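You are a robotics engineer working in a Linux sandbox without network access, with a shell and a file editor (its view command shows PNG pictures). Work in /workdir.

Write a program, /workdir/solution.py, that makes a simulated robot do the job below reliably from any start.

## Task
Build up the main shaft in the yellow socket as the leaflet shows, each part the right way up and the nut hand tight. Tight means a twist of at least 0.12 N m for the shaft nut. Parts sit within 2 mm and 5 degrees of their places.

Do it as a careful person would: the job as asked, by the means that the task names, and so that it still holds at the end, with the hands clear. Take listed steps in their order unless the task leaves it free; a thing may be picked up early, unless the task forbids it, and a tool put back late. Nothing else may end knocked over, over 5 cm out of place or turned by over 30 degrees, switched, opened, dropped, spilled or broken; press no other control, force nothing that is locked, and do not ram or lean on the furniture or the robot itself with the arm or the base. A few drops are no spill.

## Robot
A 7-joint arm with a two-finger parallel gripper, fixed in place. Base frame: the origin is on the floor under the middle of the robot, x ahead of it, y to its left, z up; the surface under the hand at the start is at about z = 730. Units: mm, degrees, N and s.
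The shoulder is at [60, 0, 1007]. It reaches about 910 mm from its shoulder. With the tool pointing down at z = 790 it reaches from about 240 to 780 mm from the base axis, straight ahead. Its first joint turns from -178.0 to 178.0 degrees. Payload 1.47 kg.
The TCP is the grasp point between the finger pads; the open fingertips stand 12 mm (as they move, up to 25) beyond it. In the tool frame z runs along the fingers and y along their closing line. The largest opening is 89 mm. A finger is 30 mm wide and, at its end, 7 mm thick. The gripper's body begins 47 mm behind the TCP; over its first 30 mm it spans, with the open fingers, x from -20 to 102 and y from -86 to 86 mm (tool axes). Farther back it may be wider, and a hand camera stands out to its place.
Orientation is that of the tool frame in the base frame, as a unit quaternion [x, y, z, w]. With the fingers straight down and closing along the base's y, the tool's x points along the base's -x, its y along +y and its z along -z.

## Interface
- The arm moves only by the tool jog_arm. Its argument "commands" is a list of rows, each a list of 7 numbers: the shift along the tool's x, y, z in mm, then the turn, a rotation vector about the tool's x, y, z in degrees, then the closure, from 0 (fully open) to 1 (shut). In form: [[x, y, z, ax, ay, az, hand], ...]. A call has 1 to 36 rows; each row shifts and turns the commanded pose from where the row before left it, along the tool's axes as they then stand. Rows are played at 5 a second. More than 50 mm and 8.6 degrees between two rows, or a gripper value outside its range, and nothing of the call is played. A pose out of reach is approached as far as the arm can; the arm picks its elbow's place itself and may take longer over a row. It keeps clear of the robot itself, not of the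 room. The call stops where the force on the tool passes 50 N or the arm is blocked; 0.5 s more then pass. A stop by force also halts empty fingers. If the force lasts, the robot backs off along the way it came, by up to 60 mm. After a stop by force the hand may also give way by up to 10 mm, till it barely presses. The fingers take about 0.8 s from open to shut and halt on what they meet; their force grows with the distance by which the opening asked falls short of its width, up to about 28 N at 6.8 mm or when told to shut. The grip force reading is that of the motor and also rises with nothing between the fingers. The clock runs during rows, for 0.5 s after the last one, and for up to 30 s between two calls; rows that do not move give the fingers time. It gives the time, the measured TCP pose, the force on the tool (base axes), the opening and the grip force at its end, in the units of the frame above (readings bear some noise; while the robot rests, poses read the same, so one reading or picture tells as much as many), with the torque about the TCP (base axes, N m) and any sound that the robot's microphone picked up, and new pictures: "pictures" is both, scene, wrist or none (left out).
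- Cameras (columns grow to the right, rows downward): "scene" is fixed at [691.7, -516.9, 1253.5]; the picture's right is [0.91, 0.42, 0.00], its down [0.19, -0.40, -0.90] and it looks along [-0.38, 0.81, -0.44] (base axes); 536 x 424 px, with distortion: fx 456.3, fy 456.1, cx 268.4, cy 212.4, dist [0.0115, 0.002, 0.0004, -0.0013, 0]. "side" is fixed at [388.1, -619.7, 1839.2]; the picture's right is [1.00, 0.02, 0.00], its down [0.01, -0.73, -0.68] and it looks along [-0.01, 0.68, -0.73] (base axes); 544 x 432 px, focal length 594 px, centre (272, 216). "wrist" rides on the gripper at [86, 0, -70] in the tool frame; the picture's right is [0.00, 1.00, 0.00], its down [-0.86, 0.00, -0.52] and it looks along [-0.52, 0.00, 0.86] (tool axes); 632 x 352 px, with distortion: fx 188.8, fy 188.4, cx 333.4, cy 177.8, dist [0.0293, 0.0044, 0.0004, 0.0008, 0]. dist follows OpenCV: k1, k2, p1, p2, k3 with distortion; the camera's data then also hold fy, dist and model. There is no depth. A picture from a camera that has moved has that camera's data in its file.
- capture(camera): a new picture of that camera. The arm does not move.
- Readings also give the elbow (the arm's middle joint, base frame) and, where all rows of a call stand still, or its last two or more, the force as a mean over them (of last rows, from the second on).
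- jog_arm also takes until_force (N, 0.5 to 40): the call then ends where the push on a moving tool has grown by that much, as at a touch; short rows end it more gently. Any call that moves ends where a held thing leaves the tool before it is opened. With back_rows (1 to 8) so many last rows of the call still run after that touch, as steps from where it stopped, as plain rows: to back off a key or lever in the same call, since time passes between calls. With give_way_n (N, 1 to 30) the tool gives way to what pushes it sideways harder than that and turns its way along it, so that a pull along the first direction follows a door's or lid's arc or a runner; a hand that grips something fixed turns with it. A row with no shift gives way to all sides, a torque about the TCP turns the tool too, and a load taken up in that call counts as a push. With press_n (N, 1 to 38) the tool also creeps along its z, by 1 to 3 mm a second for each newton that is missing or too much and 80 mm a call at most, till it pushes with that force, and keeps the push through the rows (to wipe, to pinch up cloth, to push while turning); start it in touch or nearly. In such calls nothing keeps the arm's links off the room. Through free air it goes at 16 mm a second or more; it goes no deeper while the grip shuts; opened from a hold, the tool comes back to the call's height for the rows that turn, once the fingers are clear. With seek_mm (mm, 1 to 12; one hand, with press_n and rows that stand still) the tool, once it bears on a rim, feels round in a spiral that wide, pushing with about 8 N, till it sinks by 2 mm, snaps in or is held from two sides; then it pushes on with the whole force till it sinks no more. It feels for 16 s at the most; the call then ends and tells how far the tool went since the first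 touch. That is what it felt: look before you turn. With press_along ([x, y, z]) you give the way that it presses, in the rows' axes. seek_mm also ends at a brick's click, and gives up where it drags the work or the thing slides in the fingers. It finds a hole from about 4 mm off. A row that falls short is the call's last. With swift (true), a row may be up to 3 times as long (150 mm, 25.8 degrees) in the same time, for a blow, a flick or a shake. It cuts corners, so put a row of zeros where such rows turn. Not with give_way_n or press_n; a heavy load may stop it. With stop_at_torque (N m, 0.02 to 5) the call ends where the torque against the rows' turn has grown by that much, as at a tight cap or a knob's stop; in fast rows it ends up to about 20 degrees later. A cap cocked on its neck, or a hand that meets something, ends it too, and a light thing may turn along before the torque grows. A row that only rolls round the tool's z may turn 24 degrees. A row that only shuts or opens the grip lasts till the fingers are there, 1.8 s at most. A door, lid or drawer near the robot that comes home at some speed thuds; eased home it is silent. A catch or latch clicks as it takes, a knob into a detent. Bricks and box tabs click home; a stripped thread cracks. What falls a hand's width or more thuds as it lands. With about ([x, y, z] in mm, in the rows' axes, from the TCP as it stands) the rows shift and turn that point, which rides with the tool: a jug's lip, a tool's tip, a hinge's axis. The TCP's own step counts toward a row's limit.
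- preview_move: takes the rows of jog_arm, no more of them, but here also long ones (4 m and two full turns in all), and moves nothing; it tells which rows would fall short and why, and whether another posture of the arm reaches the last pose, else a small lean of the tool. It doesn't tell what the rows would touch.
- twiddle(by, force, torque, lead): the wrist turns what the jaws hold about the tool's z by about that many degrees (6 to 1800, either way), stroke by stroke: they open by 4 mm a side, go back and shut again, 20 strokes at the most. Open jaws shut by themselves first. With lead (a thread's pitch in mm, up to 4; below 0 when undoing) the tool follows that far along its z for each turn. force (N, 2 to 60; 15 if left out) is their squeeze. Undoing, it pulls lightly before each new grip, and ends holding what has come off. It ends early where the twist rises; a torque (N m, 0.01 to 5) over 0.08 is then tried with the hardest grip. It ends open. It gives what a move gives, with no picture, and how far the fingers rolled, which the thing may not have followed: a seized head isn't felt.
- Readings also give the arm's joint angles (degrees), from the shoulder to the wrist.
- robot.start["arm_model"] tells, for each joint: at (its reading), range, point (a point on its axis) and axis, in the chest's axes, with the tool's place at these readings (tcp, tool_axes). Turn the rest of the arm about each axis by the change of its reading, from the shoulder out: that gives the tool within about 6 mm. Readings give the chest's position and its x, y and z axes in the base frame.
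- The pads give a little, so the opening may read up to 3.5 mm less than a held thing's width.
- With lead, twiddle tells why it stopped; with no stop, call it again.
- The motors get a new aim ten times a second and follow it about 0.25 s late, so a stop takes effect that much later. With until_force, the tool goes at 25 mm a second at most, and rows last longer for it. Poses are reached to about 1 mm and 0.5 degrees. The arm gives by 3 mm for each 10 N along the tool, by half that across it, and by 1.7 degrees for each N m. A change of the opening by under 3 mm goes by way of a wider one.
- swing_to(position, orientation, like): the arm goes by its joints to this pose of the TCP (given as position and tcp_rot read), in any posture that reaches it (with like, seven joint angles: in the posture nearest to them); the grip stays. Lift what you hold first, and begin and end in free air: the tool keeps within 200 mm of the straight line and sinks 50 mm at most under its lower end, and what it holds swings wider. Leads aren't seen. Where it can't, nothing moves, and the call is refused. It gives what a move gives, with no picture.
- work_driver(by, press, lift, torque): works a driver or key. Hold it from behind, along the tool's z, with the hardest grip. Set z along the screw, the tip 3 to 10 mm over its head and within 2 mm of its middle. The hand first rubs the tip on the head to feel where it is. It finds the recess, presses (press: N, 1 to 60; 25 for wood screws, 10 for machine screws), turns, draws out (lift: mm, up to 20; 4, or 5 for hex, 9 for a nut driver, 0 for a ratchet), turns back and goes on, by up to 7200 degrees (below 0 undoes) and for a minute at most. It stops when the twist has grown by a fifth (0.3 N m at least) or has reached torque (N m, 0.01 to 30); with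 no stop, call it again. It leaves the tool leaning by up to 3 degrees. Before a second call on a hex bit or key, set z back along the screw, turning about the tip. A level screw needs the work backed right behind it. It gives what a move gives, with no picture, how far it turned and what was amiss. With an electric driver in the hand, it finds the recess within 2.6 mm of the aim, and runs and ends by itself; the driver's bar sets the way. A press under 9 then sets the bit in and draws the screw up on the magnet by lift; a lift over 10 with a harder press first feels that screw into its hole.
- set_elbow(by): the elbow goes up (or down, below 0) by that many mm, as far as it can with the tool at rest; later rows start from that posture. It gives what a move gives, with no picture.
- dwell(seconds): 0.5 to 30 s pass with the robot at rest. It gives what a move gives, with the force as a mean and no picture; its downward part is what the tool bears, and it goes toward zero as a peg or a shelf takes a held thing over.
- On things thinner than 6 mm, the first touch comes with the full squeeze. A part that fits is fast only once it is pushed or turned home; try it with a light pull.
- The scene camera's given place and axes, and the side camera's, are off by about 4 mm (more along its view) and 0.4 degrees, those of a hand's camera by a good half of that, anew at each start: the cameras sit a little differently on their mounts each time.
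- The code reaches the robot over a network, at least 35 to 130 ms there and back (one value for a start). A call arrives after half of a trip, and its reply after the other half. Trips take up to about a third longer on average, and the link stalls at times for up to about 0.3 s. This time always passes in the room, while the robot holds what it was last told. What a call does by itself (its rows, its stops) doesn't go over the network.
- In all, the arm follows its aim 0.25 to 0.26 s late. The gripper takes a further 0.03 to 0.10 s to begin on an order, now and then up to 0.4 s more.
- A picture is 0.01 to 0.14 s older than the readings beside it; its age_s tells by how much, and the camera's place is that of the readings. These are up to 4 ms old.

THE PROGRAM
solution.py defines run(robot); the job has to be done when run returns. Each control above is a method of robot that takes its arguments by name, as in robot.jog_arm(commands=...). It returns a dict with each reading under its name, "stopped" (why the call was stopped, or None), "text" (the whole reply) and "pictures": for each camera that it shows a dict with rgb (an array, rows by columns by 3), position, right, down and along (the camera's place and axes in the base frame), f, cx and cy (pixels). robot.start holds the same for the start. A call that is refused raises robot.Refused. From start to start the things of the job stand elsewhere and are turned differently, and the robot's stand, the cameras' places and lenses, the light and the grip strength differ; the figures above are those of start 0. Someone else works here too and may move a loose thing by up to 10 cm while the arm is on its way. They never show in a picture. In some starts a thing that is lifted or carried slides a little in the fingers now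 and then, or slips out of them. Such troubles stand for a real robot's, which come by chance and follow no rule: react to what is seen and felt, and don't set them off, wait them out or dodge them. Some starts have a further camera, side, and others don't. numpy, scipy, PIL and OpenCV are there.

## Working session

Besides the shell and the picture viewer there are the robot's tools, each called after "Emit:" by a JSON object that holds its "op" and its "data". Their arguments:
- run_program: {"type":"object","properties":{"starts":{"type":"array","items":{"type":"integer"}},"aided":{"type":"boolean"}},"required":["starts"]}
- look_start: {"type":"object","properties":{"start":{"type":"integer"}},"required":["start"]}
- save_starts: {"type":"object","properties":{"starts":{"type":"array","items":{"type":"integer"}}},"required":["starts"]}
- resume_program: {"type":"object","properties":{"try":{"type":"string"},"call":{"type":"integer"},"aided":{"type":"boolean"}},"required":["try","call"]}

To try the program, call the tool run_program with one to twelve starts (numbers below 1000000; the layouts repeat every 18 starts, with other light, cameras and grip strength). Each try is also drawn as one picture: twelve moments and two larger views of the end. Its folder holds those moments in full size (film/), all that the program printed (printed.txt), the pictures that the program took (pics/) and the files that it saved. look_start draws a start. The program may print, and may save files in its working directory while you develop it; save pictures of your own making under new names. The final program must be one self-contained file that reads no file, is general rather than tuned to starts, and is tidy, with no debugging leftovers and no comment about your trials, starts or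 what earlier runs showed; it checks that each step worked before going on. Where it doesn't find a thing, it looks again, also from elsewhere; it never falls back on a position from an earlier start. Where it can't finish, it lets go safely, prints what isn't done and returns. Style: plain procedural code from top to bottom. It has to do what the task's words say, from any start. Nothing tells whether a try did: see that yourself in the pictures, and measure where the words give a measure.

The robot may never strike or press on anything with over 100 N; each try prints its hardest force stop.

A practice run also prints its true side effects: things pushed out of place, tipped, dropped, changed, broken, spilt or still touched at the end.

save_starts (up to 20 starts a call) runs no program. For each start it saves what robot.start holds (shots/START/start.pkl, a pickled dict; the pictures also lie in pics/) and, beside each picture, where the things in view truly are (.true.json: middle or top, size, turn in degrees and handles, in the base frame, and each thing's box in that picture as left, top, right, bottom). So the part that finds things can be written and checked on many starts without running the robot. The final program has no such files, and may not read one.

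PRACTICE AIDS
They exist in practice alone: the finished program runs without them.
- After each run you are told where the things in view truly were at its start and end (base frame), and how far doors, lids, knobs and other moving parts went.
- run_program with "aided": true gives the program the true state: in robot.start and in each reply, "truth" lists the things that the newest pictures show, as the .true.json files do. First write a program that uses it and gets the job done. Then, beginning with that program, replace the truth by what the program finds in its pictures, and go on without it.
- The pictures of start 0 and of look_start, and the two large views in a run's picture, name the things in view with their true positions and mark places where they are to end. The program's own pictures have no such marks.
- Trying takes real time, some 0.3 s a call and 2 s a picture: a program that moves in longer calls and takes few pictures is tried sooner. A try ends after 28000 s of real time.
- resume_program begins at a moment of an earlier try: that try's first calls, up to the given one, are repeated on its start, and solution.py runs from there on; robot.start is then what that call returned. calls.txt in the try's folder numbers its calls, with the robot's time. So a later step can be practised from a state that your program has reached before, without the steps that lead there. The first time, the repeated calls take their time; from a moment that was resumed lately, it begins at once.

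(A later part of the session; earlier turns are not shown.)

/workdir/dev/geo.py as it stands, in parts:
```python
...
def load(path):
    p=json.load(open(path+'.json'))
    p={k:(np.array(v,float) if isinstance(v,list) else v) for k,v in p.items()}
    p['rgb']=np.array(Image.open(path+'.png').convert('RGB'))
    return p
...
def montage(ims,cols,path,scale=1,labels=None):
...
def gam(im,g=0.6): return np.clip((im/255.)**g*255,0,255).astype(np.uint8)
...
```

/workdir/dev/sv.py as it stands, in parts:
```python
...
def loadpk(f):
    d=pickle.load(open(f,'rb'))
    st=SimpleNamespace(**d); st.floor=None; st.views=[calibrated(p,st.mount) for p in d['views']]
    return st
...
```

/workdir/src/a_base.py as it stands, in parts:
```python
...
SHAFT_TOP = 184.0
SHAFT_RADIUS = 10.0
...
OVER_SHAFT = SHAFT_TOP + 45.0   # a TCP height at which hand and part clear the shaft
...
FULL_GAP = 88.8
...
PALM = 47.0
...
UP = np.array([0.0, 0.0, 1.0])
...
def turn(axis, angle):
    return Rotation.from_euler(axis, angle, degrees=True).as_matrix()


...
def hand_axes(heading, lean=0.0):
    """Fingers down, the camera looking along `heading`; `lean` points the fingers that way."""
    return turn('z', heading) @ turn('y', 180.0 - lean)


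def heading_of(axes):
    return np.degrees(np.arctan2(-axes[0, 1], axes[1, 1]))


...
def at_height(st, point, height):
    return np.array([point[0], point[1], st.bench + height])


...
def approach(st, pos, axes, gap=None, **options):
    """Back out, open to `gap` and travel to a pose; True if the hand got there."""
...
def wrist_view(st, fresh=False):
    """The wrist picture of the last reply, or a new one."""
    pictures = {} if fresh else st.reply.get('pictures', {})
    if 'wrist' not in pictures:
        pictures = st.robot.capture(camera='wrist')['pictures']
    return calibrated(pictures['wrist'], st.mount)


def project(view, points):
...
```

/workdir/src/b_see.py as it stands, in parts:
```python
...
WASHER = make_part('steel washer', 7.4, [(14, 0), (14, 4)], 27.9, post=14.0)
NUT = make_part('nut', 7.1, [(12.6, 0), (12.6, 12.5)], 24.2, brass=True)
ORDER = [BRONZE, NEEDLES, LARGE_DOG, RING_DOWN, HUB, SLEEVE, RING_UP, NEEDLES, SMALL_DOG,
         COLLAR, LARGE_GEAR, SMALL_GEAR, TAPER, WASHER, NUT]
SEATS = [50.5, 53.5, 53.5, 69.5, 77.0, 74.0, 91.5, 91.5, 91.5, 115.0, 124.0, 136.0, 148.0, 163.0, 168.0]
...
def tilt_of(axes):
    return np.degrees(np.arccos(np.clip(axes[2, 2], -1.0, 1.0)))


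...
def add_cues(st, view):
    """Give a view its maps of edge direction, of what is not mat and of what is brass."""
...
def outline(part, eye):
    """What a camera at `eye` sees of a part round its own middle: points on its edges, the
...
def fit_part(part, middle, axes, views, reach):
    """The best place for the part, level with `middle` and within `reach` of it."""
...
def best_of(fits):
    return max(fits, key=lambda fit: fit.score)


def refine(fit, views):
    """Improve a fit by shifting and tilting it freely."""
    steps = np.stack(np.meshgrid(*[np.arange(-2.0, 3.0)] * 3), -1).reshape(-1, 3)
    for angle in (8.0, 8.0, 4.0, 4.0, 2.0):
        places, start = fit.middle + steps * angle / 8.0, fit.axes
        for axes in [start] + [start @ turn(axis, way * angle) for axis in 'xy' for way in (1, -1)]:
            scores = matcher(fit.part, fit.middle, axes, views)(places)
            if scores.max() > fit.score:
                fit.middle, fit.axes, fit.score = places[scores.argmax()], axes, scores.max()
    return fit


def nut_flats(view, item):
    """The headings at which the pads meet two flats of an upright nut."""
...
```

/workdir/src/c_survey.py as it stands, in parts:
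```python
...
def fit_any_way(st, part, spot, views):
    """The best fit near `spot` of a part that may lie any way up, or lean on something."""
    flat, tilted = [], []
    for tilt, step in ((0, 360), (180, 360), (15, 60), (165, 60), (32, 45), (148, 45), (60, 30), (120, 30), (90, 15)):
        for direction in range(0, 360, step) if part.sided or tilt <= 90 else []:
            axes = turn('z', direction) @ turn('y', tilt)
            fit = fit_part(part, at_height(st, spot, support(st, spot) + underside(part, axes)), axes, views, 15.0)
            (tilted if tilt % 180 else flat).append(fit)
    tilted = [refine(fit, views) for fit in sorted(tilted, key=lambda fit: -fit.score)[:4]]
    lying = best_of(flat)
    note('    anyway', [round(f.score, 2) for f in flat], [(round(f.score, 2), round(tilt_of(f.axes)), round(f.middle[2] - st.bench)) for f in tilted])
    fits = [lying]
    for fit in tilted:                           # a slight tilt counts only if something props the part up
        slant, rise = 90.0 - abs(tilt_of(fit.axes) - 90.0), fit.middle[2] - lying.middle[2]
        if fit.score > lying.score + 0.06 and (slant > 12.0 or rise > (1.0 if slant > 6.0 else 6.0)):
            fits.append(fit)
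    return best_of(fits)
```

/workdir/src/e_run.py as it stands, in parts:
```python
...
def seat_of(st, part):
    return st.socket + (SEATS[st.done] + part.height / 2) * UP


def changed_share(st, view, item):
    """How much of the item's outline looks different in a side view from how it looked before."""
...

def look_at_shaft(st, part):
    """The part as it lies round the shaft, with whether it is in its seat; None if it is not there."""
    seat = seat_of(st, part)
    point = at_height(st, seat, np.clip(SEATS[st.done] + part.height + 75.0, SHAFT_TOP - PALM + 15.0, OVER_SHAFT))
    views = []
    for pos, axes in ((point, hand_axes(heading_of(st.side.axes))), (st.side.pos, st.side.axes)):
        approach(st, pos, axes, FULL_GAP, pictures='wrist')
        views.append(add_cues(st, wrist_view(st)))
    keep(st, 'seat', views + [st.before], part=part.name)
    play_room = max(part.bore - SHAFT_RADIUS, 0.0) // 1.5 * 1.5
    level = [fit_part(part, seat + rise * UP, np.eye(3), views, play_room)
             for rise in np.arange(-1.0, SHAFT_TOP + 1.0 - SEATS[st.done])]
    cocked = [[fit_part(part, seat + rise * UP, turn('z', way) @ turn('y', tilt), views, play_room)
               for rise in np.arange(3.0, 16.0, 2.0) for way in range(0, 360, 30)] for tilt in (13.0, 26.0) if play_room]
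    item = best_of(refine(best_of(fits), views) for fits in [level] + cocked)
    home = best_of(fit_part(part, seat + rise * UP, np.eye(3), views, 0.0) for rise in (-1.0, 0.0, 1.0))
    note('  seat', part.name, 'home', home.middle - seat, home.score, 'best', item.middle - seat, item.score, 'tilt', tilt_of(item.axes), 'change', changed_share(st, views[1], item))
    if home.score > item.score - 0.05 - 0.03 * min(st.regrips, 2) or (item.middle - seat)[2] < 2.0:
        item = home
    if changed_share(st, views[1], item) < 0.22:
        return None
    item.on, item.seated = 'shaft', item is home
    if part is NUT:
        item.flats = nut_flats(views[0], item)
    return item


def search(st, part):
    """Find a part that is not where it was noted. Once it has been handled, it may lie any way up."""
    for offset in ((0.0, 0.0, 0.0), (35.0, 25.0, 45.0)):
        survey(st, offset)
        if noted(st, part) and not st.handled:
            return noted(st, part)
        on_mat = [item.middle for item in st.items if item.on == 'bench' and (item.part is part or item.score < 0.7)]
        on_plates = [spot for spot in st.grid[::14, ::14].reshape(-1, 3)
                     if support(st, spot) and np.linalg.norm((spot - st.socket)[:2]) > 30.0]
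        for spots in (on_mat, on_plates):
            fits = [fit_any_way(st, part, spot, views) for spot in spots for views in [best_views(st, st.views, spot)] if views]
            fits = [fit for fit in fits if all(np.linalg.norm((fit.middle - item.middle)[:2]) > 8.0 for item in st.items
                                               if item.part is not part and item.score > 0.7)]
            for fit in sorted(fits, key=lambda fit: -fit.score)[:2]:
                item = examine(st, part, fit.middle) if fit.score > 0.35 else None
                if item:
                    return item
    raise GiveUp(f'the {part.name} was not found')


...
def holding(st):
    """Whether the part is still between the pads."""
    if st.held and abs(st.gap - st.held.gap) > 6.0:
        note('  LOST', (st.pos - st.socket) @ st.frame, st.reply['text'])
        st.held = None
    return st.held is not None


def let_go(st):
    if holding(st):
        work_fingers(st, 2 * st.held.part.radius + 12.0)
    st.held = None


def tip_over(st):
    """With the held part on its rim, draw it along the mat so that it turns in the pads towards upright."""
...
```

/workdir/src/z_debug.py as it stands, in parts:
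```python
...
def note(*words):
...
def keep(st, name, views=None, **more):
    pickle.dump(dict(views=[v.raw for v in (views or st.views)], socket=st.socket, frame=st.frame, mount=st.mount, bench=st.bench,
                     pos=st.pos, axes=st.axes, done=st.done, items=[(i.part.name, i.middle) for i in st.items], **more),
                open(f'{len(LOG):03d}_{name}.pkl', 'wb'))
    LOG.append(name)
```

```bash
cd /workdir; show(){ grep -n -B$3 -A$4 "$2" runs/$1/log.txt | sed 's/np.float64//g' | cut -c1-$5 | grep -v "preview\|joints \["; echo; }; show 030_start39 "PART 15" 0 130 250 | head -40;  for s in 34 37 38; do show 030_start$s "UPENDED" 0 28 200 | grep -v plan | head -12; done; ls runs/030_start3[4789]/*.pkl | grep "examine"; ls runs/030_start39/*.pkl | tail -5
```

```text
306:PART 15 steel washer clock 797.7
316-  plan (12, 52, -70, 42, 0, 88.8)
318-  plan (8, 8, -170, 0, 0, (39.0))
320-  look steel washer [-0.8, 1.85] 0.63 at [124.48, 73.92, 16.0]
321-  grip steel washer 27.5 err [-0.48, 1.82, -1.08] F [-1.3, 1.2, 0.1]
322-  lower steel washer bottom 166.91 goal 160.0 e [0.48, -0.09] 27.5
325-  seat steel washer home [0.0, -0.15, -1.0] 0.8 best [0.0, -0.15, -1.0] 0.8 tilt 0.0 change 0.18
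334-survey nut [228.  12.] 1.03; steel was [-210.   76.] 0.35; steel was [-126.   75.] 0.00; steel was [-295.   77.] 0.00; steel was [123.  76.] 0.00
335-    anyway [(0.42)] [((0.72), 84, 20), ((0.66), 100, 17), ((0.56), 88, 20), ((0.73), 84, 16)]
336-    anyway [(0.19)] [((0.9), 86, 22), ((0.8), 94, 22), ((0.9), 86, 17), ((0.9), 84, 17)]
337-    anyway [(0.24)] [((0.89), 86, 23), ((0.79), 94, 22), ((0.9), 86, 18), ((0.8), 94, 18)]
338-    anyway [(0.45)] [((0.72), 84, 20), ((0.65), 100, 16), ((0.73), 84, 16), ((0.57), 90, 16)]
339-    anyway [(0.21)] [((0.69), 96, 16), ((0.64), 84, 16), ((0.69), 96, 16), ((0.69), 96, 16)]
340-    anyway [(0.24)] [((0.63), 98, 16), ((0.58), 82, 20), ((0.62), 98, 18), ((0.48), 88, 20)]
341-    anyway [(0.3)] [((0.67), 96, 16), ((0.63), 84, 16), ((0.58), 78, 20), ((0.59), 102, 20)]
342-    anyway [(0.39)] [((0.89), 98, 16), ((0.82), 82, 16), ((0.87), 90, 28), ((0.83), 98, 20)]
343-    anyway [(0.3)] [((0.97), 84, 18), ((0.86), 98, 20), ((0.95), 69, 21), ((0.96), 82, 18)]
344-    anyway [(0.17)] [((0.97), 84, 18), ((0.86), 98, 20), ((0.96), 82, 16), ((0.91), 84, 26)]
345-    anyway [(0.19)] [((0.92), 84, 15), ((0.84), 98, 18), ((0.91), 84, 14), ((0.82), 94, 13)]
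346-    anyway [(0.18)] [((0.93), 82, 23), ((0.84), 98, 22), ((0.92), 84, 16), ((0.83), 96, 15)]
347-    anyway [(0.16)] [((0.94), 82, 19), ((0.85), 98, 18), ((0.91), 84, 14), ((0.8), 98, 14)]
348-    anyway [(0.18)] [((0.94), 82, 18), ((0.85), 98, 17), ((0.92), 86, 18), ((0.84), 94, 22)]
349-    anyway [(0.19)] [((0.94), 82, 18), ((0.85), 98, 17), ((0.92), 86, 17), ((0.84), 94, 17)]
350-    anyway [(0.24)] [((0.98), 86, 18), ((0.9), 96, 18), ((0.99), 86, 15), ((0.91), 94, 16)]
351-    anyway [(0.34)] [((0.98), 86, 19), ((0.91), 94, 16), ((0.99), 86, 14), ((0.91), 94, 15)]
352-    anyway [(0.49)] [((1.03), 98, 24), ((0.96), 82, 16), ((0.97), 90, 22), ((0.87), 90, 22)]
353-    anyway [(0.26)] [((0.97), 98, 18), ((0.93), 82, 21), ((0.96), 98, 22), ((0.89), 82, 16)]
354-    anyway [(0.27)] [((0.9), 100, 18), ((0.92), 102, 18), ((0.83), 82, 16), ((0.84), 82, 21)]
355-    anyway [(0.5)] [((0.98), 98, 23), ((1.03), 90, 22), ((0.93), 80, 20), ((0.92), 90, 26)]
356-    anyway [(0.38)] [((0.97), 84, 18), ((0.97), 84, 17), ((0.89), 96, 18), ((0.91), 96, 17)]
357-    anyway [(0.3)] [((1.02), 82, 18), ((0.93), 98, 18), ((1.03), 82, 15), ((0.94), 98, 17)]
358-    anyway [(0.29)] [((1.02), 82, 18), ((0.93), 98, 24), ((1.03), 82, 18), ((0.85), 67, 16)]
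359-    anyway [(0.31)] [((0.95), 69, 18), ((0.95), 69, 19), ((0.92), 70, 18), ((0.87), 70, 14)]
360-    anyway [(0.29)] [((0.6), 76, 14), ((0.58), 74, 17), ((0.38), 60, 18), ((0.6), 104, 16)]
361-    anyway [(0.22)] [((0.55), 76, 20), ((0.57), 55, 12), ((0.55), 53, 12), ((0.44), 60, 13)]
362-    anyway [(0.25)] [((0.34), 106, 16), ((0.34), 74, 16), ((0.78), 86, 22), ((0.36), 82, 20)]
363-    anyway [(0.33)] [((0.62), 65, 16), ((0.67), 66, 14), ((0.5), 64, 23), ((0.54), 54, 14)]
364-    anyway [(0.23)] [((0.71), 66, 16), ((0.67), 66, 14), ((0.59), 68, 16), ((0.6), 66, 19)]
365-    anyway [(0.24)] [((0.86), 90, 19), ((0.95), 90, 23), ((0.46), 78, 16), ((0.75), 98, 25)]
366-    anyway [(0.35)] [((0.48), 78, 14), ((0.36), 9, 10), ((0.36), 11, 11), ((0.47), 78, 16)]
65:UPENDED large dog gear 1.04 0.77
74-survey sleeve [-192.  -79.] 1.18; large dog [-40.  84.] 0.77; small dog [ 152. -114.] 1.07; large gea [ -5. -84.] 1.10; hub [-110. -151.] 1.12; taper bea [274. -59.] 0.95; small gea [172. -27.] 1.0
75:UPENDED large dog gear 1.06 0.77
76-    anyway [(0.78), (1.06)] [((1.01), 161, 9), ((1.0), 162, 11), ((1.05), 176, 9), ((1.08), 179, 10)]
85-    anyway [(0.71), (0.49)] [((0.73), 3, 13), ((0.76), 5, 13), ((0.75), 2, 14), ((0.73), 1, 13)]
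86-    anyway [(0.71), (0.49)] [((0.73), 3, 13), ((0.76), 5, 13), ((0.73), 1, 13), ((0.75), 2, 14)]
87-  examine large dog gear 4 [-40.15, 82.5, 12.0] tilt 0.0 0.71
90-  look large dog gear [-1.35, -3.15] 0.77 at [-37.0, 81.14, 12.0]
91-  grip large dog gear 56.8 err [0.79, 0.76, -0.36] F [-0.6, 0.1, 0.0]
92-  lower large dog gear bottom 114.71 goal 116.16 e [0.64, -1.32] 56.8
93-    centre [0.64, -1.32]
96-  seat large dog gear home [0.8, 1.15, 1.0] 0.59 best [1.5, 1.65, 2.0] 0.6 tilt 3.0 change 0.54
62:UPENDED large dog gear 1.04 0.86
71-survey sleeve [-199. -115.] 1.16; large dog [-39.  76.] 0.86; small dog [212.  -9.] 1.12; large gea [  -7. -102.] 1.08; hub [-356.  -92.] 1.17; taper bea [298. 226.] 0.93; small gea [ 311. -120.] 1
72:UPENDED large dog gear 1.07 0.86
73-    anyway [(0.87), (1.07)] [((1.06), 165, 9), ((1.07), 162, 9), ((0.96), 11, 19), ((1.03), 168, 9)]
82-    anyway [(0.75), (0.55)] [((0.74), 3, 13), ((0.76), 3, 13), ((0.77), 2, 13), ((0.77), 1, 12)]
83-    anyway [(0.75), (0.55)] [((0.75), 3, 13), ((0.76), 3, 13), ((0.77), 2, 13), ((0.77), 1, 12)]
84-  examine large dog gear 4 [-38.65, 79.65, 12.0] tilt 0.0 0.75
87-  look large dog gear [-0.35, -0.5] 0.9 at [-38.16, 79.3, 12.0]
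88-  grip large dog gear 56.6 err [-1.15, 0.88, 0.14] F [0.0, 0.2, 0.4]
89-  lower large dog gear bottom 117.5 goal 118.74 e [-0.24, 1.29] 56.6
90-    centre [-0.24, 1.29]
91-    centre [-0.14, -0.41]
291:UPENDED taper bearing 0.89 0.79
300-survey taper bea [65. 84.] 0.79; nut [ 16. -84.] 1.07; steel was [126.  75.] 0.61; steel was [-127.   75.] 0.00; steel was [-295.   75.] 0.00; steel was [-211.   75.] 0.00
301:UPENDED taper bearing 0.86 0.79
302-    anyway [(0.78), (0.86)] [((0.9), 176, 9), ((0.9), 174, 11), ((0.89), 176, 11), ((0.88), 174, 11)]
311-    anyway [(0.88), (0.41)] [((0.89), 2, 8), ((0.88), 1, 8), ((0.88), 1, 8), ((0.88), 1, 8)]
312-    anyway [(0.88), (0.41)] [((0.89), 2, 8), ((0.88), 1, 8), ((0.88), 1, 8), ((0.88), 1, 8)]
313-  examine taper bearing 4 [64.95, 85.03, 7.5] tilt 0.0 0.88
316-  look taper bearing [0.15, 0.2] 0.94 at [64.92, 85.27, 7.5]
317-  grip taper bearing 41.7 err [0.46, 0.33, -0.35] F [0.1, -0.6, 0.2]
318-  lower taper bearing bottom 148.6 goal 145.0 e [0.5, -0.34] 41.7
321-  seat taper bearing home [0.3, 0.85, 0.0] 0.56 best [-0.2, 1.35, -0.5] 0.56 tilt 0.0 change 0.51
322-PART 15 steel washer clock 997.5
runs/030_start34/006_examine.pkl
runs/030_start37/006_examine.pkl
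runs/030_start38/032_examine.pkl
runs/030_start39/034_examine.pkl
runs/030_start39/030_seat.pkl
runs/030_start39/031_look.pkl
runs/030_start39/032_seat.pkl
runs/030_start39/033_survey.pkl
runs/030_start39/034_examine.pkl
```

```bash
cd /workdir; tail -22 runs/030_start39/log.txt | sed 's/np.float64//g' | cut -c1-200 | grep -v "preview\|joints \[" | tail -9; python3 - <<'E'
import re,glob,collections
R=collections.defaultdict(list); A=[]
for f in sorted(glob.glob('runs/02[79]*/log.txt')+glob.glob('runs/030*/log.txt')):
    lost=False
    for l in open(f):
        if l.startswith('  LOST'): lost=True
        m=re.match(r'  seat (.*?) home \[.*?\] ([-\d.]+) best (\[.*?\]) ([-\d.]+) tilt ([\d.]+) change ([\d.]+)',l)
        if m:
            if lost: A.append((f[5:16],m[1],float(m[2]),m[3],float(m[4]),float(m[6])))
            else: R[m[1]].append((float(m[6]),float(m[2])))
            lost=False
for k,v in R.items(): print(k,len(v),sorted(v)[:4])
for a in A: print(a)
E
cd dev; cat > t37.py <<'E'
from sv import *
from c_survey import *
import sys
ims=[];labs=[]
for f in sys.argv[1:]:
    st=loadpk(f)
    for v in st.views:
        u,w=project(v,st.socket+(SEATS[st.done]+3)*UP)
        im=cv2.getRectSubPix(v.rgb,(110,90),(float(u),float(w)))
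        ims.append(gam(cv2.resize(im,None,fx=3.5,fy=3.5,interpolation=cv2.INTER_CUBIC).clip(0,255).astype(np.uint8),0.75)); labs.append(f[-24:-8])
montage(ims,3,'/workdir/pics/a.png',labels=labs)
E
python3 t37.py ../runs/030_start39/032_seat.pkl
```

```text
  plan (11, 34, 11, 0, 0, 88.8)
  plan (11, 21, -79, 0, 0, 88.8)
  plan (11, 20, 171, 0, 0, 88.8)
  plan (12, 61, 61, 0, 0, 88.8)
    anyway [(0.31)] [((0.56), 64, 16), ((0.44), 61, 17), ((0.37), 21, 5), ((0.38), 19, 5)]
    anyway [(0.32)] [((0.56), 64, 16), ((0.37), 21, 6), ((0.44), 61, 16), ((0.38), 19, 5)]
  examine steel washer 4 [144.64, 101.4, 15.62] tilt 64.23 0.56
  plan None
END 939.2
bronze washer 20 [(0.77, 0.79), (0.79, 0.79), (0.82, 0.77), (0.82, 0.78)]
needle bearing 38 [(0.3, 0.46), (0.35, 0.44), (0.35, 0.56), (0.37, 0.5)]
large dog gear 21 [(0.28, 0.54), (0.54, 0.59), (0.56, 0.57), (0.64, 0.51)]
ring, teeth down 33 [(0.39, 0.64), (0.49, 0.64), (0.53, 0.58), (0.53, 0.62)]
hub 19 [(0.67, 0.67), (0.74, 0.77), (0.75, 0.76), (0.76, 0.71)]
sleeve 30 [(0.39, 0.76), (0.44, 0.89), (0.45, 0.82), (0.46, 0.74)]
ring, teeth up 31 [(0.26, 0.13), (0.31, 0.14), (0.43, 0.2), (0.59, 0.22)]
small dog gear 30 [(0.7, 0.3), (0.76, 0.31), (0.76, 0.51), (0.78, 0.49)]
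collar 18 [(0.86, 0.79), (0.87, 0.7), (0.88, 0.72), (0.88, 0.81)]
large gear 20 [(0.65, 0.55), (0.7, 0.65), (0.73, 0.53), (0.73, 0.61)]
small gear 18 [(0.6, 0.42), (0.6, 0.52), (0.62, 0.48), (0.62, 0.5)]
taper bearing 17 [(0.39, 0.65), (0.4, 0.65), (0.41, 0.57), (0.41, 0.58)]
steel washer 18 [(0.18, 0.8), (0.23, 0.72), (0.26, 0.62), (0.26, 0.65)]
nut 52 [(0.78, 0.7), (0.78, 0.82), (0.79, 0.7), (0.79, 0.71)]
('027_start26', 'large gear', 0.16, '[1.15, 0.4, 3.0]', 0.25, 0.0)
('027_start28', 'needle bearing', 0.13, '[3.55, 0.45, 8.25]', 0.45, 0.0)
('027_start28', 'taper bearing', 0.28, '[4.75, 3.25, -0.5]', 0.41, 0.0)
('027_start35', 'hub', 0.39, '[2.7, -3.85, -0.25]', 0.49, 0.0)
('027_start35', 'ring, teeth up', 0.14, '[-3.5, -2.55, 14.5]', 0.47, 0.0)
('029_start27', 'taper bearing', 0.27, '[4.0, -4.35, -0.75]', 0.41, 0.0)
('029_start27', 'nut', 0.13, '[3.8, -3.3, -1.5]', 0.32, 0.0)
('029_start29', 'hub', 0.33, '[2.85, -4.5, -0.5]', 0.42, 0.02)
('029_start29', 'taper bearing', 0.63, '[0.25, 0.15, 1.5]', 0.66, 0.36)
('029_start31', 'hub', 0.45, '[-2.05, 3.3, -0.75]', 0.54, 0.0)
('029_start35', 'large gear', 0.18, '[-5.8, 5.8, -6.5]', 0.55, 0.0)
('030_start43', 'nut', 0.07, '[-2.05, 5.05, 0.25]', 0.37, 0.0)
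```

View /workdir/pics/a.png

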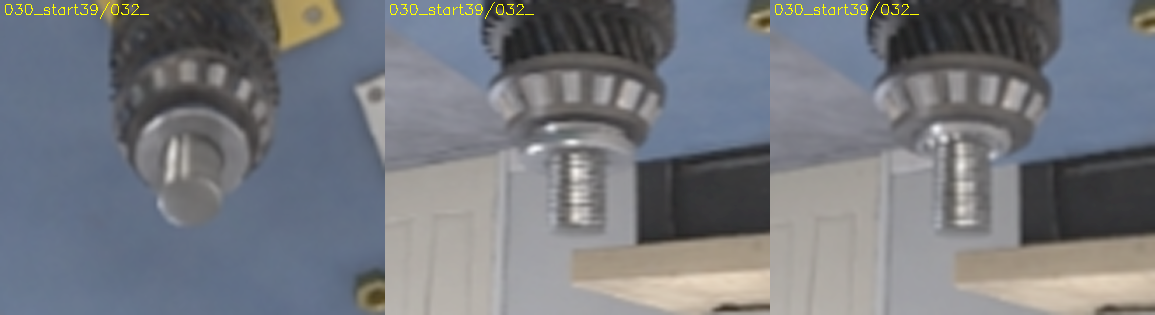

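```bash
cd /workdir; python3 - <<'E'
import re,glob,collections
for f in sorted(glob.glob('runs/030*/log.txt')):
    L=[l.rstrip() for l in open(f) if not re.match(r'\s+(preview|joints|plan)',l)]
    for i,l in enumerate(L):
        if l.startswith(('REGRIP','MISSED')) and L[i-2].startswith('  seat'):
            print(f[5:16]); 
            for k in range(i-4,i+6):
                if L[k].startswith('PART') and k>i: break
                if not L[k].startswith(('REGRIP','    centre','PART')): print('   ',re.sub(r' clock:.*?(the tool went|$)',' ',L[k])[:135].replace('ring, teeth down','RD').replace('small dog gear','SD').replace('large dog gear','LD'))
E
```

```text
030_start32
      lower SD bottom 117.29 goal 117.74 e [0.62, -0.6] 50.0
      seat SD home [-0.5, 1.3, -1.0] 0.38 best [1.0, -4.55, 10.5] 0.59 tilt 2.0 change 0.83
      grip SD 51.0 err [-0.11, -0.18, 0.23] F [-1.0, -0.6, -0.3]
      lifted 51.0 [-0.4, 0.6, -2.1] [0.02, -0.02, 0.02] level 41.32
      lower SD bottom 102.13 goal 88.5 e [1.02, -0.61] 51.0
      seek 100.83 [2.84, -3.98]  since the first touch: [1.7, -4.0, -1.4]
      seat SD home [0.3, 1.3, -1.0] 0.51 best [-2.55, 5.3, 0.5] 0.65 tilt 0.0 change 0.81
030_start33
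      seat SD home [1.3, -0.3, -1.0] 0.25 best [-0.45, 1.85, 5.0] 0.57 tilt 9.22 change 0.8
      grip SD 50.8 err [0.73, 0.43, 0.85] F [-0.1, 0.3, 0.0]
      lifted 50.8 [-0.7, -0.6, -1.3] [0.0, 0.0, -0.02] level 34.58
      lower SD bottom 93.18 goal 88.5 e [0.27, 0.33] 50.8
      seat SD home [-1.0, 1.15, 0.0] 0.51 best [4.55, -1.4, 3.75] 0.57 tilt 26.0 change 0.76
030_start33
      grip large gear 45.9 err [-1.58, 0.01, 0.89] F [0.3, 0.0, -0.4]
      lower large gear bottom 124.61 goal 121.0 e [0.09, 0.3] 45.9
      seat large gear home [0.85, -0.7, 1.0] 0.59 best [0.15, 1.8, 2.0] 0.64 tilt 0.0 change 0.79
      grip large gear 45.6 err [-0.22, 0.27, -0.53] F [0.8, 0.6, 2.5]
      lifted 45.6 [0.6, 0.3, -2.0] [0.05, 0.01, 0.0] level 42.0
      lower large gear bottom 126.5 goal 121.0 e [0.36, -0.02] 45.6
      seat large gear home [1.3, -0.3, 1.0] 0.62 best [1.3, -0.55, 1.0] 0.63 tilt 0.0 change 0.8
030_start34
      seat RD home [-0.35, 0.15, 0.0] 0.58 best [2.6, 1.4, 6.0] 0.72 tilt 15.52 change 0.54
      grip RD 47.9 err [0.85, 0.32, -0.56] F [-0.5, -0.4, 0.3]
      lifted 47.9 [0.2, -0.7, -0.9] [-0.01, -0.03, 0.02] level 40.58
      lower RD bottom 76.15 goal 66.5 e [0.28, 0.9] 47.9
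      seek 75.75 [-2.46, 0.58]  since the first touch: [-2.7, 0.1, -0.2]
      seat RD home [-0.65, 0.85, 1.0] 0.64 best [0.5, 1.5, 2.0] 0.66 tilt 0.0 change 0.39
030_start36
      seat LD home [1.3, -0.8, 0.0] 0.28 best [-0.75, 1.65, 7.0] 0.66 tilt 3.0 change 0.84
      grip LD 56.5 err [0.11, 0.84, 1.76] F [-0.3, -3.0, 0.3]
      lifted 56.5 [-1.7, -3.2, -2.8] [-0.03, 0.06, -0.04] level 40.97
      lower LD bottom 56.88 goal 50.5 e [-0.18, 0.3] 56.5
      seat LD home [-1.15, 1.3, 0.0] 0.57 best [0.25, 2.0, -1.25] 0.62 tilt 5.38 change 0.68
030_start37
      seat RD home [0.5, -1.15, 1.0] 0.49 best [1.0, 2.0, 4.75] 0.77 tilt 13.15 change 0.71
      grip RD 48.0 err [0.56, -1.33, -1.78] F [-0.8, -1.4, 1.9]
      lifted 48.0 [1.0, -0.4, 0.4] [0.01, 0.01, -0.01] level 46.82
      lower RD bottom 75.08 goal 66.5 e [0.95, 0.28] 48.0
      seek 74.11 [1.01, -1.64]  since the first touch: [-0.5, -2.9, -0.6]
      seat RD home [-0.3, -1.0, -1.0] 0.64 best [0.2, -0.35, 0.5] 0.71 tilt 6.32 change 0.49
030_start38
      seat RD home [-0.15, 0.5, 0.0] 0.5 best [-1.05, 1.35, 3.75] 0.65 tilt 17.11 change 0.78
      grip RD 48.4 err [-0.23, -0.74, 0.41] F [-0.1, 0.3, -0.3]
      lifted 48.4 [0.3, -1.0, -0.5] [-0.03, 0.0, 0.03] level 30.1
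      lower RD bottom 73.5 goal 66.5 e [0.45, 0.31] 48.4
      seat RD home [0.85, 0.3, 1.0] 0.5 best [0.35, 3.4, 3.5] 0.69 tilt 13.15 change 0.75
      grip RD 48.5 err [-0.73, -0.53, 0.46] F [0.0, 0.3, 0.0]
030_start38
      lifted 48.4 [0.3, -1.0, -0.5] [-0.03, 0.0, 0.03] level 30.1
      lower RD bottom 73.5 goal 66.5 e [0.45, 0.31] 48.4
      seat RD home [0.85, 0.3, 1.0] 0.5 best [0.35, 3.4, 3.5] 0.69 tilt 13.15 change 0.75
      grip RD 48.5 err [-0.73, -0.53, 0.46] F [0.0, 0.3, 0.0]
      lifted 48.5 [-0.1, 1.0, -0.4] [0.02, 0.0, 0.02] level 44.05
      lower RD bottom 74.29 goal 66.5 e [-0.5, 1.06] 48.5
      seat RD home [0.15, -0.35, 0.0] 0.62 best [-0.4, 0.3, -0.75] 0.71 tilt 5.38 change 0.57
030_start39
      seat SD home [-1.3, 1.3, -1.0] 0.33 best [1.85, -4.15, 12.0] 0.62 tilt 6.0 change 0.86
      grip SD 50.7 err [0.48, -0.52, 0.61] F [0.5, 0.5, 0.1]
      lifted 50.7 [0.0, 0.8, -1.2] [0.03, 0.0, -0.03] level 42.0
      lower SD bottom 100.34 goal 88.5 e [0.43, 0.31] 50.7
      seek 92.95 [0.96, -0.23]  since the first touch: [0.7, -0.6, -7.4] / stopped in row 4: it sank and bears again, or is held from two s
      seat SD home [-0.85, -1.3, -1.0] 0.49 best [-3.05, 5.3, 0.5] 0.62 tilt 2.24 change 0.78
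030_start40
      seat LD home [-1.3, 1.3, 0.0] 0.54 best [2.75, -4.15, 11.5] 0.6 tilt 11.69 change 0.28
      grip LD 53.0 err [-1.2, -0.47, -3.59] F [-5.6, -3.6, 7.3]
    MISSED LD 88.9
      seat LD home [-0.3, 1.3, 1.0] 0.52 best [-1.85, 1.4, -0.5] 0.58 tilt 4.0 change 0.76
030_start40
      lower RD bottom 123.41 goal 124.45 e [-0.18, -0.38] 48.5
      seat RD home [1.3, 0.35, 1.0] 0.55 best [3.0, 0.85, 5.0] 0.77 tilt 16.48 change 0.69
      grip RD 48.0 err [-1.66, -0.08, -0.6] F [-0.7, -0.7, -0.6]
      lifted 48.0 [0.0, 0.2, -0.2] [0.02, -0.02, 0.0] level 36.25
      lower RD bottom 74.76 goal 66.5 e [0.78, 0.57] 48.0
      seat RD home [0.2, 1.3, 1.0] 0.61 best [0.9, 0.75, 4.25] 0.78 tilt 14.41 change 0.61
      grip RD 48.6 err [0.7, -0.17, -0.05] F [0.2, -0.6, 0.3]
030_start40
      lifted 48.0 [0.0, 0.2, -0.2] [0.02, -0.02, 0.0] level 36.25
      lower RD bottom 74.76 goal 66.5 e [0.78, 0.57] 48.0
      seat RD home [0.2, 1.3, 1.0] 0.61 best [0.9, 0.75, 4.25] 0.78 tilt 14.41 change 0.61
      grip RD 48.6 err [0.7, -0.17, -0.05] F [0.2, -0.6, 0.3]
      lifted 48.6 [0.1, 0.1, 0.0] [-0.01, 0.08, 0.01] level 31.47
      lower RD bottom 74.12 goal 66.5 e [0.5, -0.06] 48.6
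      seat RD home [-1.0, -0.65, 1.0] 0.59 best [0.05, -1.15, 4.0] 0.77 tilt 15.0 change 0.66
      grip RD 48.8 err [0.14, 1.07, 0.75] F [-0.3, -1.2, 2.5]
030_start40
      lifted 48.6 [0.1, 0.1, 0.0] [-0.01, 0.08, 0.01] level 31.47
      lower RD bottom 74.12 goal 66.5 e [0.5, -0.06] 48.6
      seat RD home [-1.0, -0.65, 1.0] 0.59 best [0.05, -1.15, 4.0] 0.77 tilt 15.0 change 0.66
      grip RD 48.8 err [0.14, 1.07, 0.75] F [-0.3, -1.2, 2.5]
      lifted 48.8 [-0.3, -0.4, 0.1] [0.03, 0.02, 0.04] level 55.06
    TAKE OFF RD
      set down [-63.44, -140.89, 27.82] -29.96 35.5 level 55.06 drop 0.0
        anyway [np.float64(1.08), np.float64(0.99)] [(np.float64(1.1), 2, 4), (np.float64(1.09), 1, 4), (np.float64(1.09), 1, 4), (np.float
        anyway [np.float64(1.08), np.float64(0.99)] [(np.float64(1.1), 1, 4), (np.float64(1.09), 1, 4), (np.float64(1.09), 1, 4), (np.float
030_start43
      seat RD home [-1.3, 0.15, 0.0] 0.54 best [-1.1, 2.6, 4.75] 0.77 tilt 14.14 change 0.69
      grip RD 48.0 err [0.89, -0.74, -1.29] F [0.2, -0.2, 0.2]
      lifted 48.0 [-1.0, 0.0, -1.0] [0.01, -0.02, -0.02] level 37.95
      lower RD bottom 75.72 goal 66.5 e [1.86, 0.68] 47.6
      seek 75.06 [3.13, -0.32]  since the first touch: [1.5, -1.4, -0.7]
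      seat RD home [-0.7, -1.3, 1.0] 0.62 best [0.75, -2.25, -0.75] 0.67 tilt 5.38 change 0.65
030_start43
      seat SD home [-1.3, 1.3, -1.0] 0.33 best [-1.85, -0.4, 12.25] 0.64 tilt 5.38 change 0.83
      grip SD 51.4 err [-1.39, 0.52, -0.86] F [0.0, 0.4, 0.7]
      lifted 51.4 [0.4, -0.7, -1.4] [-0.01, -0.01, -0.03] level 46.02
      lower SD bottom 99.18 goal 88.5 e [-0.21, 1.53] 50.9
      seek 90.87 [-0.41, 0.27]  since the first touch: [-0.6, -2.2, -8.1] / stopped in row 4: it sank and bears again, or is held from two 
      seat SD home [-0.15, 1.3, -1.0] 0.49 best [-2.65, 4.9, 0.5] 0.61 tilt 1.0 change 0.83
```

```bash
cd /workdir/dev; ls ../runs/030_start40/ | head -14 | tr '\n' ' '; cat > t37.py <<'E'
from sv import *
from c_survey import *
import sys
ims=[];labs=[]
for f in sys.argv[1:]:
    st=loadpk(f)
    for v in st.views:
        u,w=project(v,st.socket+(SEATS[st.done]+20)*UP)
        im=cv2.getRectSubPix(v.rgb,(150,130),(float(u),float(w)))
        ims.append(gam(cv2.resize(im,None,fx=2.6,fy=2.6,interpolation=cv2.INTER_CUBIC).clip(0,255).astype(np.uint8),0.6)); labs.append(f[-24:-8])
montage(ims,3,'/workdir/pics/a.png',labels=labs)
E
python3 t37.py ../runs/030_start40/006_seat.pkl ../runs/030_start40/007_seat.pkl;  grep -n -A32 "PART 4" ../runs/030_start40/log.txt | grep -v "preview\|joints" | cut -c1-200
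```

```text
000_survey.pkl 001_look.pkl 002_seat.pkl 003_look.pkl 004_seat.pkl 005_look.pkl 006_seat.pkl 007_seat.pkl 008_look.pkl 009_seat.pkl 010_seat.pkl 011_seat.pkl 012_examine.pkl 013_look.pkl 45:PART 4 large dog gear clock 160.0
51-  plan (12, 32, 130, 42, 0, 88.8)
53-mount [-1.91, -0.71, 2.83, -0.3, 0.04, 0.07] [501.63, 287.64, 730.04] [3, 3, 3, 4, 3, 3, 3, 2, 3, 2]
54-  plan (13, 70, -110, 0, 0, np.float64(68.0))
56-  look large dog gear [1.0, 1.5] 0.84 at [-309.93, -63.28, 12.0]
57-  grip large dog gear 56.0 err [0.41, -1.68, 0.54] F [0.9, -0.7, -0.3]
58-  lower large dog gear bottom 119.7 goal 119.44 e [-0.71, 0.2] 56.0
59-    centre [-0.71, 0.2]
60-    centre [-0.61, 0.2]
61-    centre [0.59, 0.2]
62-    centre [0.49, 0.3]
65-  seat large dog gear home [-1.3, 1.3, 0.0] 0.54 best [2.75, -4.15, 11.5] 0.6 tilt 11.69 change 0.28
67-  plan (8, 16, 90, 42, 0, 88.8)
69-  grip large dog gear 53.0 err [-1.2, -0.47, -3.59] F [-5.6, -3.6, 7.3]
70-MISSED large dog gear 88.9
73-  seat large dog gear home [-0.3, 1.3, 1.0] 0.52 best [-1.85, 1.4, -0.5] 0.58 tilt 4.0 change 0.76
74-PART 5 ring, teeth down clock 244.4
```

View /workdir/pics/a.png

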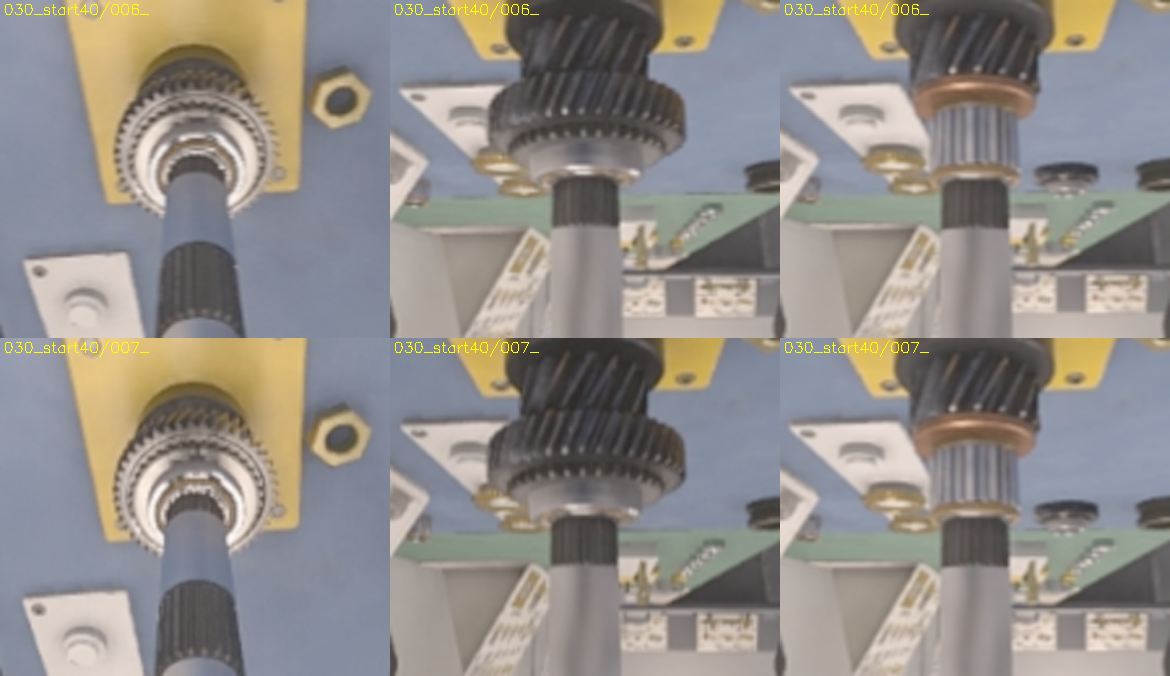

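```bash
cd /workdir; python3 - <<'E'
import re,glob,collections
R=[]
for f in sorted(glob.glob('runs/02[79]*/log.txt')+glob.glob('runs/030*/log.txt')):
    for l in open(f):
        m=re.match(r'  seat (.*?) home \[.*?\] ([-\d.]+) best (\[.*?\]) ([-\d.]+) tilt ([\d.]+) change ([\d.]+)',l)
        if m and float(m[6])>0.1 and m[1]!='nut':
            b=eval(m[3]); R.append((round(float(m[4])-float(m[2]),2),m[1].replace('ring, teeth ','R'),b[2],round(float(m[5])),f[5:16].replace('_start','/')))
for r in sorted(R):
    if r[2]>=1.6 and 0.03<=r[0]<0.22 or r[0]>0.15 and r[2]<2: print(*r)
print(len(R),sum(r[0]>=0.22 for r in R))
E
```

```text
0.03 large dog gear 2.5 2 029/30
0.03 small gear 3.25 4 030/37
0.03 taper bearing 1.75 0 027/28
0.04 large gear 2.25 2 029/24
0.04 small gear 1.75 4 029/31
0.04 taper bearing 2.0 0 030/37
0.05 large dog gear 2.0 0 029/27
0.05 large gear 2.0 0 030/33
0.06 large dog gear 11.5 12 030/40
0.06 small dog gear 3.75 26 030/33
0.07 large gear 1.75 2 027/28
0.07 large gear 2.25 2 029/30
0.1 small dog gear 3.0 26 029/27
0.14 Rdown 6.0 14 029/29
0.14 Rdown 6.0 16 030/34
0.15 Rdown 3.75 17 030/38
0.16 small dog gear 0.5 1 029/24
0.17 Rdown 4.25 14 030/40
0.18 Rdown 4.0 15 030/40
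0.18 needle bearing -4.75 11 030/36
0.18 sleeve 13.0 14 027/35
0.18 small dog gear 1.5 0 029/30
0.19 Rdown 3.5 13 030/38
0.19 Rdown 5.0 13 029/24
0.19 small dog gear 0.75 0 030/34
0.19 small dog gear 0.75 1 029/31
0.21 sleeve 13.0 14 027/35
0.21 sleeve 14.5 22 027/35
0.21 small dog gear 10.5 2 030/32
314 40
```

```bash
cd /workdir/dev; cat > t38.py <<'E'
from sv import *
from c_survey import *
import sys
P={p.name:p for p in ORDER}
ims=[];labs=[]
for run in sys.argv[2:]:
  f=[f for f in sorted(glob.glob(f'../runs/{run}/*_seat.pkl')) if pickle.load(open(f,'rb'))['part']==sys.argv[1]][-1]
  st=loadpk(f); part=P[st.part]; mid=st.socket+(SEATS[st.done]+part.height/2)*UP
  for v in st.views[:2]:
        u,w=project(v,mid); S=4.5
        im=cv2.getRectSubPix(v.rgb,(120,90),(float(u),float(w)))
        im=gam(cv2.resize(im,None,fx=S,fy=S,interpolation=cv2.INTER_CUBIC).clip(0,255).astype(np.uint8),0.55).copy()
        e=outline(part,v.pos-mid)[0]
        for p in project(v,mid+e): cv2.circle(im,(int((p[0]-u+60)*S),int((p[1]-w+45)*S)),1,(255,0,0),-1)
        ims.append(im); labs.append(f[-24:-8])
montage(ims,2,'/workdir/pics/a.png',labels=labs)
E
python3 t38.py "small dog gear" 030_start34 029_start30
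```

```text
(no output)
```

View /workdir/pics/a.png

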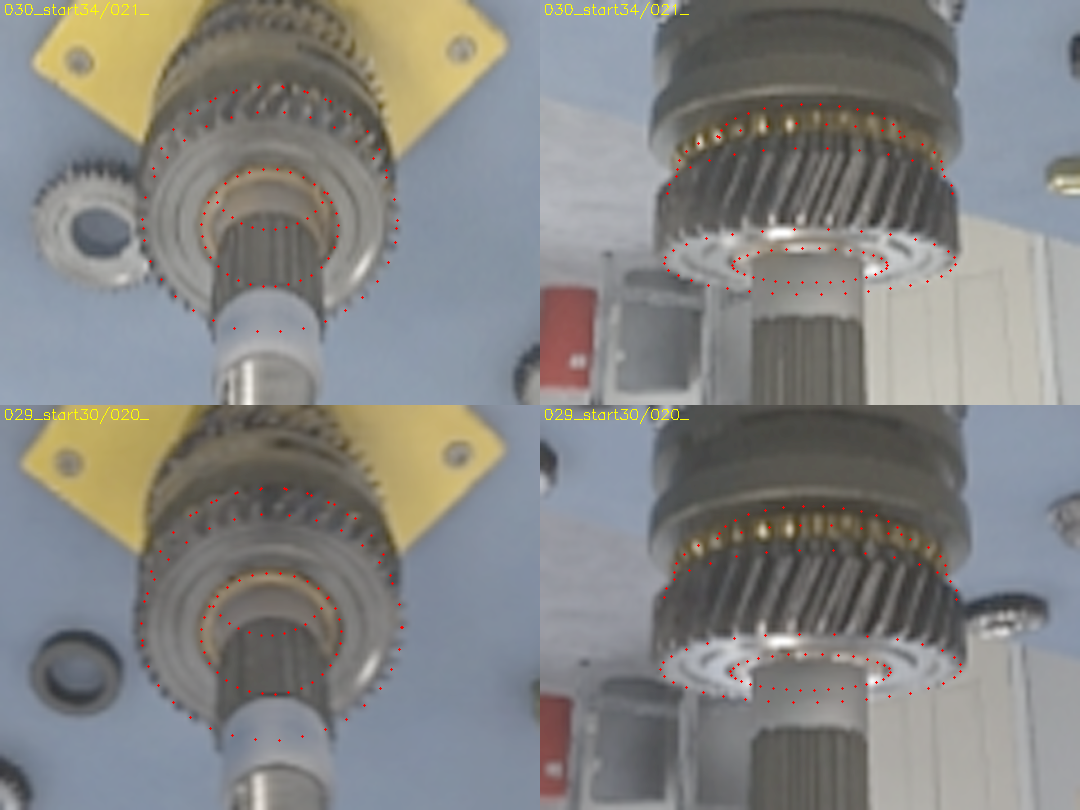

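```bash
cd /workdir; python3 - <<'E'
import sys; sys.path.insert(0,'/workdir/dev'); from ed import *
cut('b','def refine(fit, views):','        for axes in [start]','''def refine(fit, views, centre, reach):
    """Improve a fit by shifting and tilting it, keeping it sideways within `reach` of `centre`."""
    steps = np.stack(np.meshgrid(*[np.arange(-2.0, 3.0)] * 3), -1).reshape(-1, 3)
    reach = max(reach, np.linalg.norm((fit.middle - centre)[:2]))
    for angle in (8.0, 8.0, 4.0, 4.0, 2.0):
        places, start = fit.middle + steps * angle / 8.0, fit.axes
        places = places[np.linalg.norm((places - centre)[:, :2], axis=1) <= reach + 0.01]
''')
sub('c','refine(fit, views) for','refine(fit, views, spot, 30.0) for')
cut('e','def look_at_shaft(st, part):','def search(','''def fit_on_shaft(st, part, views):
    """The best fit of the part anywhere round the shaft, and its best fit in its seat."""
    seat, slack = seat_of(st, part), max(part.bore - SHAFT_RADIUS, 0.0)
    level = [fit_part(part, seat + rise * UP, np.eye(3), views, slack // 1.5 * 1.5)
             for rise in np.arange(-1.0, SHAFT_TOP + 1.0 - SEATS[st.done])]
    cocked = [[fit_part(part, seat + rise * UP, turn('z', way) @ turn('y', tilt), views, slack // 1.5 * 1.5)
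               for rise in np.arange(3.0, 16.0, 2.0) for way in range(0, 360, 30)] for tilt in (13.0, 26.0) if slack > 1.5]
    return (best_of(refine(best_of(fits), views, seat, slack + 0.5) for fits in [level] + cocked),
            best_of(fit_part(part, seat + rise * UP, np.eye(3), views, 0.0) for rise in (-1.0, 0.0, 1.0)))


def look_at_shaft(st, part, lost=False):
    """The part as it lies round the shaft, with whether it is in its seat; None if it is not there.
    A part that was `lost` on the way must show more plainly than one that was let go there."""
    seat = seat_of(st, part)
    point = at_height(st, seat, np.clip(SEATS[st.done] + part.height + 75.0, SHAFT_TOP - PALM + 15.0, OVER_SHAFT))
    views = []
    for pos, axes in ((point, hand_axes(heading_of(st.side.axes))), (st.side.pos, st.side.axes)):
        approach(st, pos, axes, FULL_GAP, pictures='wrist')
        views.append(add_cues(st, wrist_view(st)))
    keep(st, 'seat', views + [st.before], part=part.name)
    item, home = fit_on_shaft(st, part, views)
    note('  seat', part.name, 'home', home.middle - seat, home.score, 'best', item.middle - seat, item.score, 'tilt', tilt_of(item.axes), 'change', changed_share(st, views[1], item))
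    if home.score > item.score - 0.08 or (item.middle - seat)[2] < 2.0:
        item = home
    if changed_share(st, views[1], item) < (0.2 if lost and part is not WASHER else 0.07):
        return None
    item.on, item.seated = 'shaft', item is home
    if part is NUT:
        item.flats = nut_flats(views[0], item)
    return item


''')
sub('e','''    if holding(st):
        finish(st)
    let_go(st)
    return look_at_shaft(st, part)
''','''    if holding(st):
        finish(st)
    lost = not holding(st) and item.on != 'shaft'
    let_go(st)
    return look_at_shaft(st, part, lost)
''')
E
cd dev; cat > t39.py <<'E'
import os; os.environ['OMP_NUM_THREADS']='1'; os.environ['OPENBLAS_NUM_THREADS']='1'
from sv import *
from e_run import *
import re,multiprocessing as mp
cv2.setNumThreads(1)
P={p.name:p for p in ORDER}
def one(a):
    f,old=a
    st=loadpk(f); part=P[st.part]; V=[add_cues(st,v) for v in st.views[:2]]; st.before=st.views[2]
    item,home=fit_on_shaft(st,part,V); d=item.middle-seat_of(st,part)
    return (f[8:-9].replace('_start','/'),part.name,round(item.score-home.score,2),round(d[2],1),round(np.hypot(*d[:2]),1),round(tilt_of(item.axes)),round(changed_share(st,V[1],item),2),old)
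jobs=[]
for run in sorted(glob.glob('../runs/02[79]*')+glob.glob('../runs/030*')):
    olds=[(round(float(m[4])-float(m[2]),2),eval(m[3])[2]) for l in open(run+'/log.txt') for m in [re.match(r'  seat (.*?) home \[.*?\] ([-\d.]+) best (\[.*?\]) ([-\d.]+)',l)] if m]
    jobs+=[(f,o) for f,o in zip(sorted(glob.glob(run+'/*_seat.pkl')),olds) if o[0]>=0.04]
print(len(jobs),flush=True)
pickle.dump(mp.Pool(2).map(one,jobs,4),open('seats.pkl','wb'))
E
time timeout 570 python3 t39.py; python3 - <<'E'
import pickle
R=pickle.load(open('/workdir/dev/seats.pkl','rb'))
for r in sorted(R,key=lambda r:r[2]):
    if r[1]!='nut' and r[6]>0.1 and ((r[3]>=1.5 and 0.04<=r[2]<0.2) or (r[2]>0.1 and r[3]<2) or (r[7][0]>0.13 and r[7][1]>2 and r[2]<0.2)): print(*r)
E
```

```text
203
030/37/032 taper bearing 0.04 2.0 0.9 0 0.41 (0.04, 2.0)
027/28/029 large gear 0.05 1.5 1.7 2 0.77 (0.07, 1.75)
029/27/006 large dog gear 0.05 2.0 1.7 0 0.64 (0.05, 2.0)
029/30/029 taper bearing 0.05 1.5 1.3 2 0.45 (0.06, 1.5)
030/34/031 steel washer 0.05 1.5 0.6 10 0.38 (0.05, 1.5)
030/40/006 large dog gear 0.05 11.5 5.0 12 0.28 (0.06, 11.5)
030/33/019 small dog gear 0.06 3.5 4.5 26 0.76 (0.06, 3.75)
030/32/008 ring, teeth down 0.08 1.5 1.0 3 0.53 (0.08, 1.5)
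029/27/020 small dog gear 0.1 2.8 4.1 26 0.84 (0.1, 3.0)
029/27/021 small dog gear 0.1 1.5 5.9 0 0.85 (0.1, 1.5)
029/29/020 ring, teeth up 0.11 1.2 2.8 4 0.75 (0.12, 1.25)
029/31/023 small dog gear 0.11 2.2 5.9 20 0.82 (0.19, 0.75)
030/36/009 ring, teeth down 0.11 -0.5 1.0 5 0.61 (0.11, -0.5)
030/43/020 small dog gear 0.11 0.5 5.1 2 0.83 (0.12, 0.5)
029/29/031 small dog gear 0.12 2.5 2.8 34 0.82 (0.13, 1.5)
029/35/009 ring, teeth down 0.12 -0.5 1.3 6 0.53 (0.12, -0.5)
030/39/022 small dog gear 0.12 0.5 5.8 2 0.78 (0.13, 0.5)
027/26/017 needle bearing 0.13 -5.8 1.0 7 0.39 (0.12, -5.75)
027/28/025 small dog gear 0.13 0.5 4.9 2 0.88 (0.15, 0.5)
030/32/019 small dog gear 0.13 0.2 5.6 1 0.81 (0.14, 0.5)
030/34/010 ring, teeth down 0.14 6.0 3.0 16 0.54 (0.14, 6.0)
029/24/025 small dog gear 0.15 0.8 5.7 2 0.85 (0.16, 0.5)
029/29/009 ring, teeth down 0.15 6.0 3.0 14 0.6 (0.14, 6.0)
030/38/008 ring, teeth down 0.15 3.8 1.8 17 0.78 (0.15, 3.75)
029/30/020 small dog gear 0.16 1.0 6.1 0 0.8 (0.18, 1.5)
030/36/017 needle bearing 0.16 -3.2 0.7 6 0.36 (0.18, -4.75)
030/40/010 ring, teeth down 0.17 4.2 1.2 14 0.61 (0.17, 4.25)
030/40/011 ring, teeth down 0.18 4.0 1.2 15 0.66 (0.18, 4.0)
029/24/008 ring, teeth down 0.19 5.0 3.3 13 0.72 (0.19, 5.0)
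030/34/021 small dog gear 0.19 0.8 5.9 0 0.83 (0.19, 0.75)
030/38/009 ring, teeth down 0.19 3.5 3.4 13 0.75 (0.19, 3.5)
real	5m25.719s
user	10m36.160s
sys	0m4.541s
```

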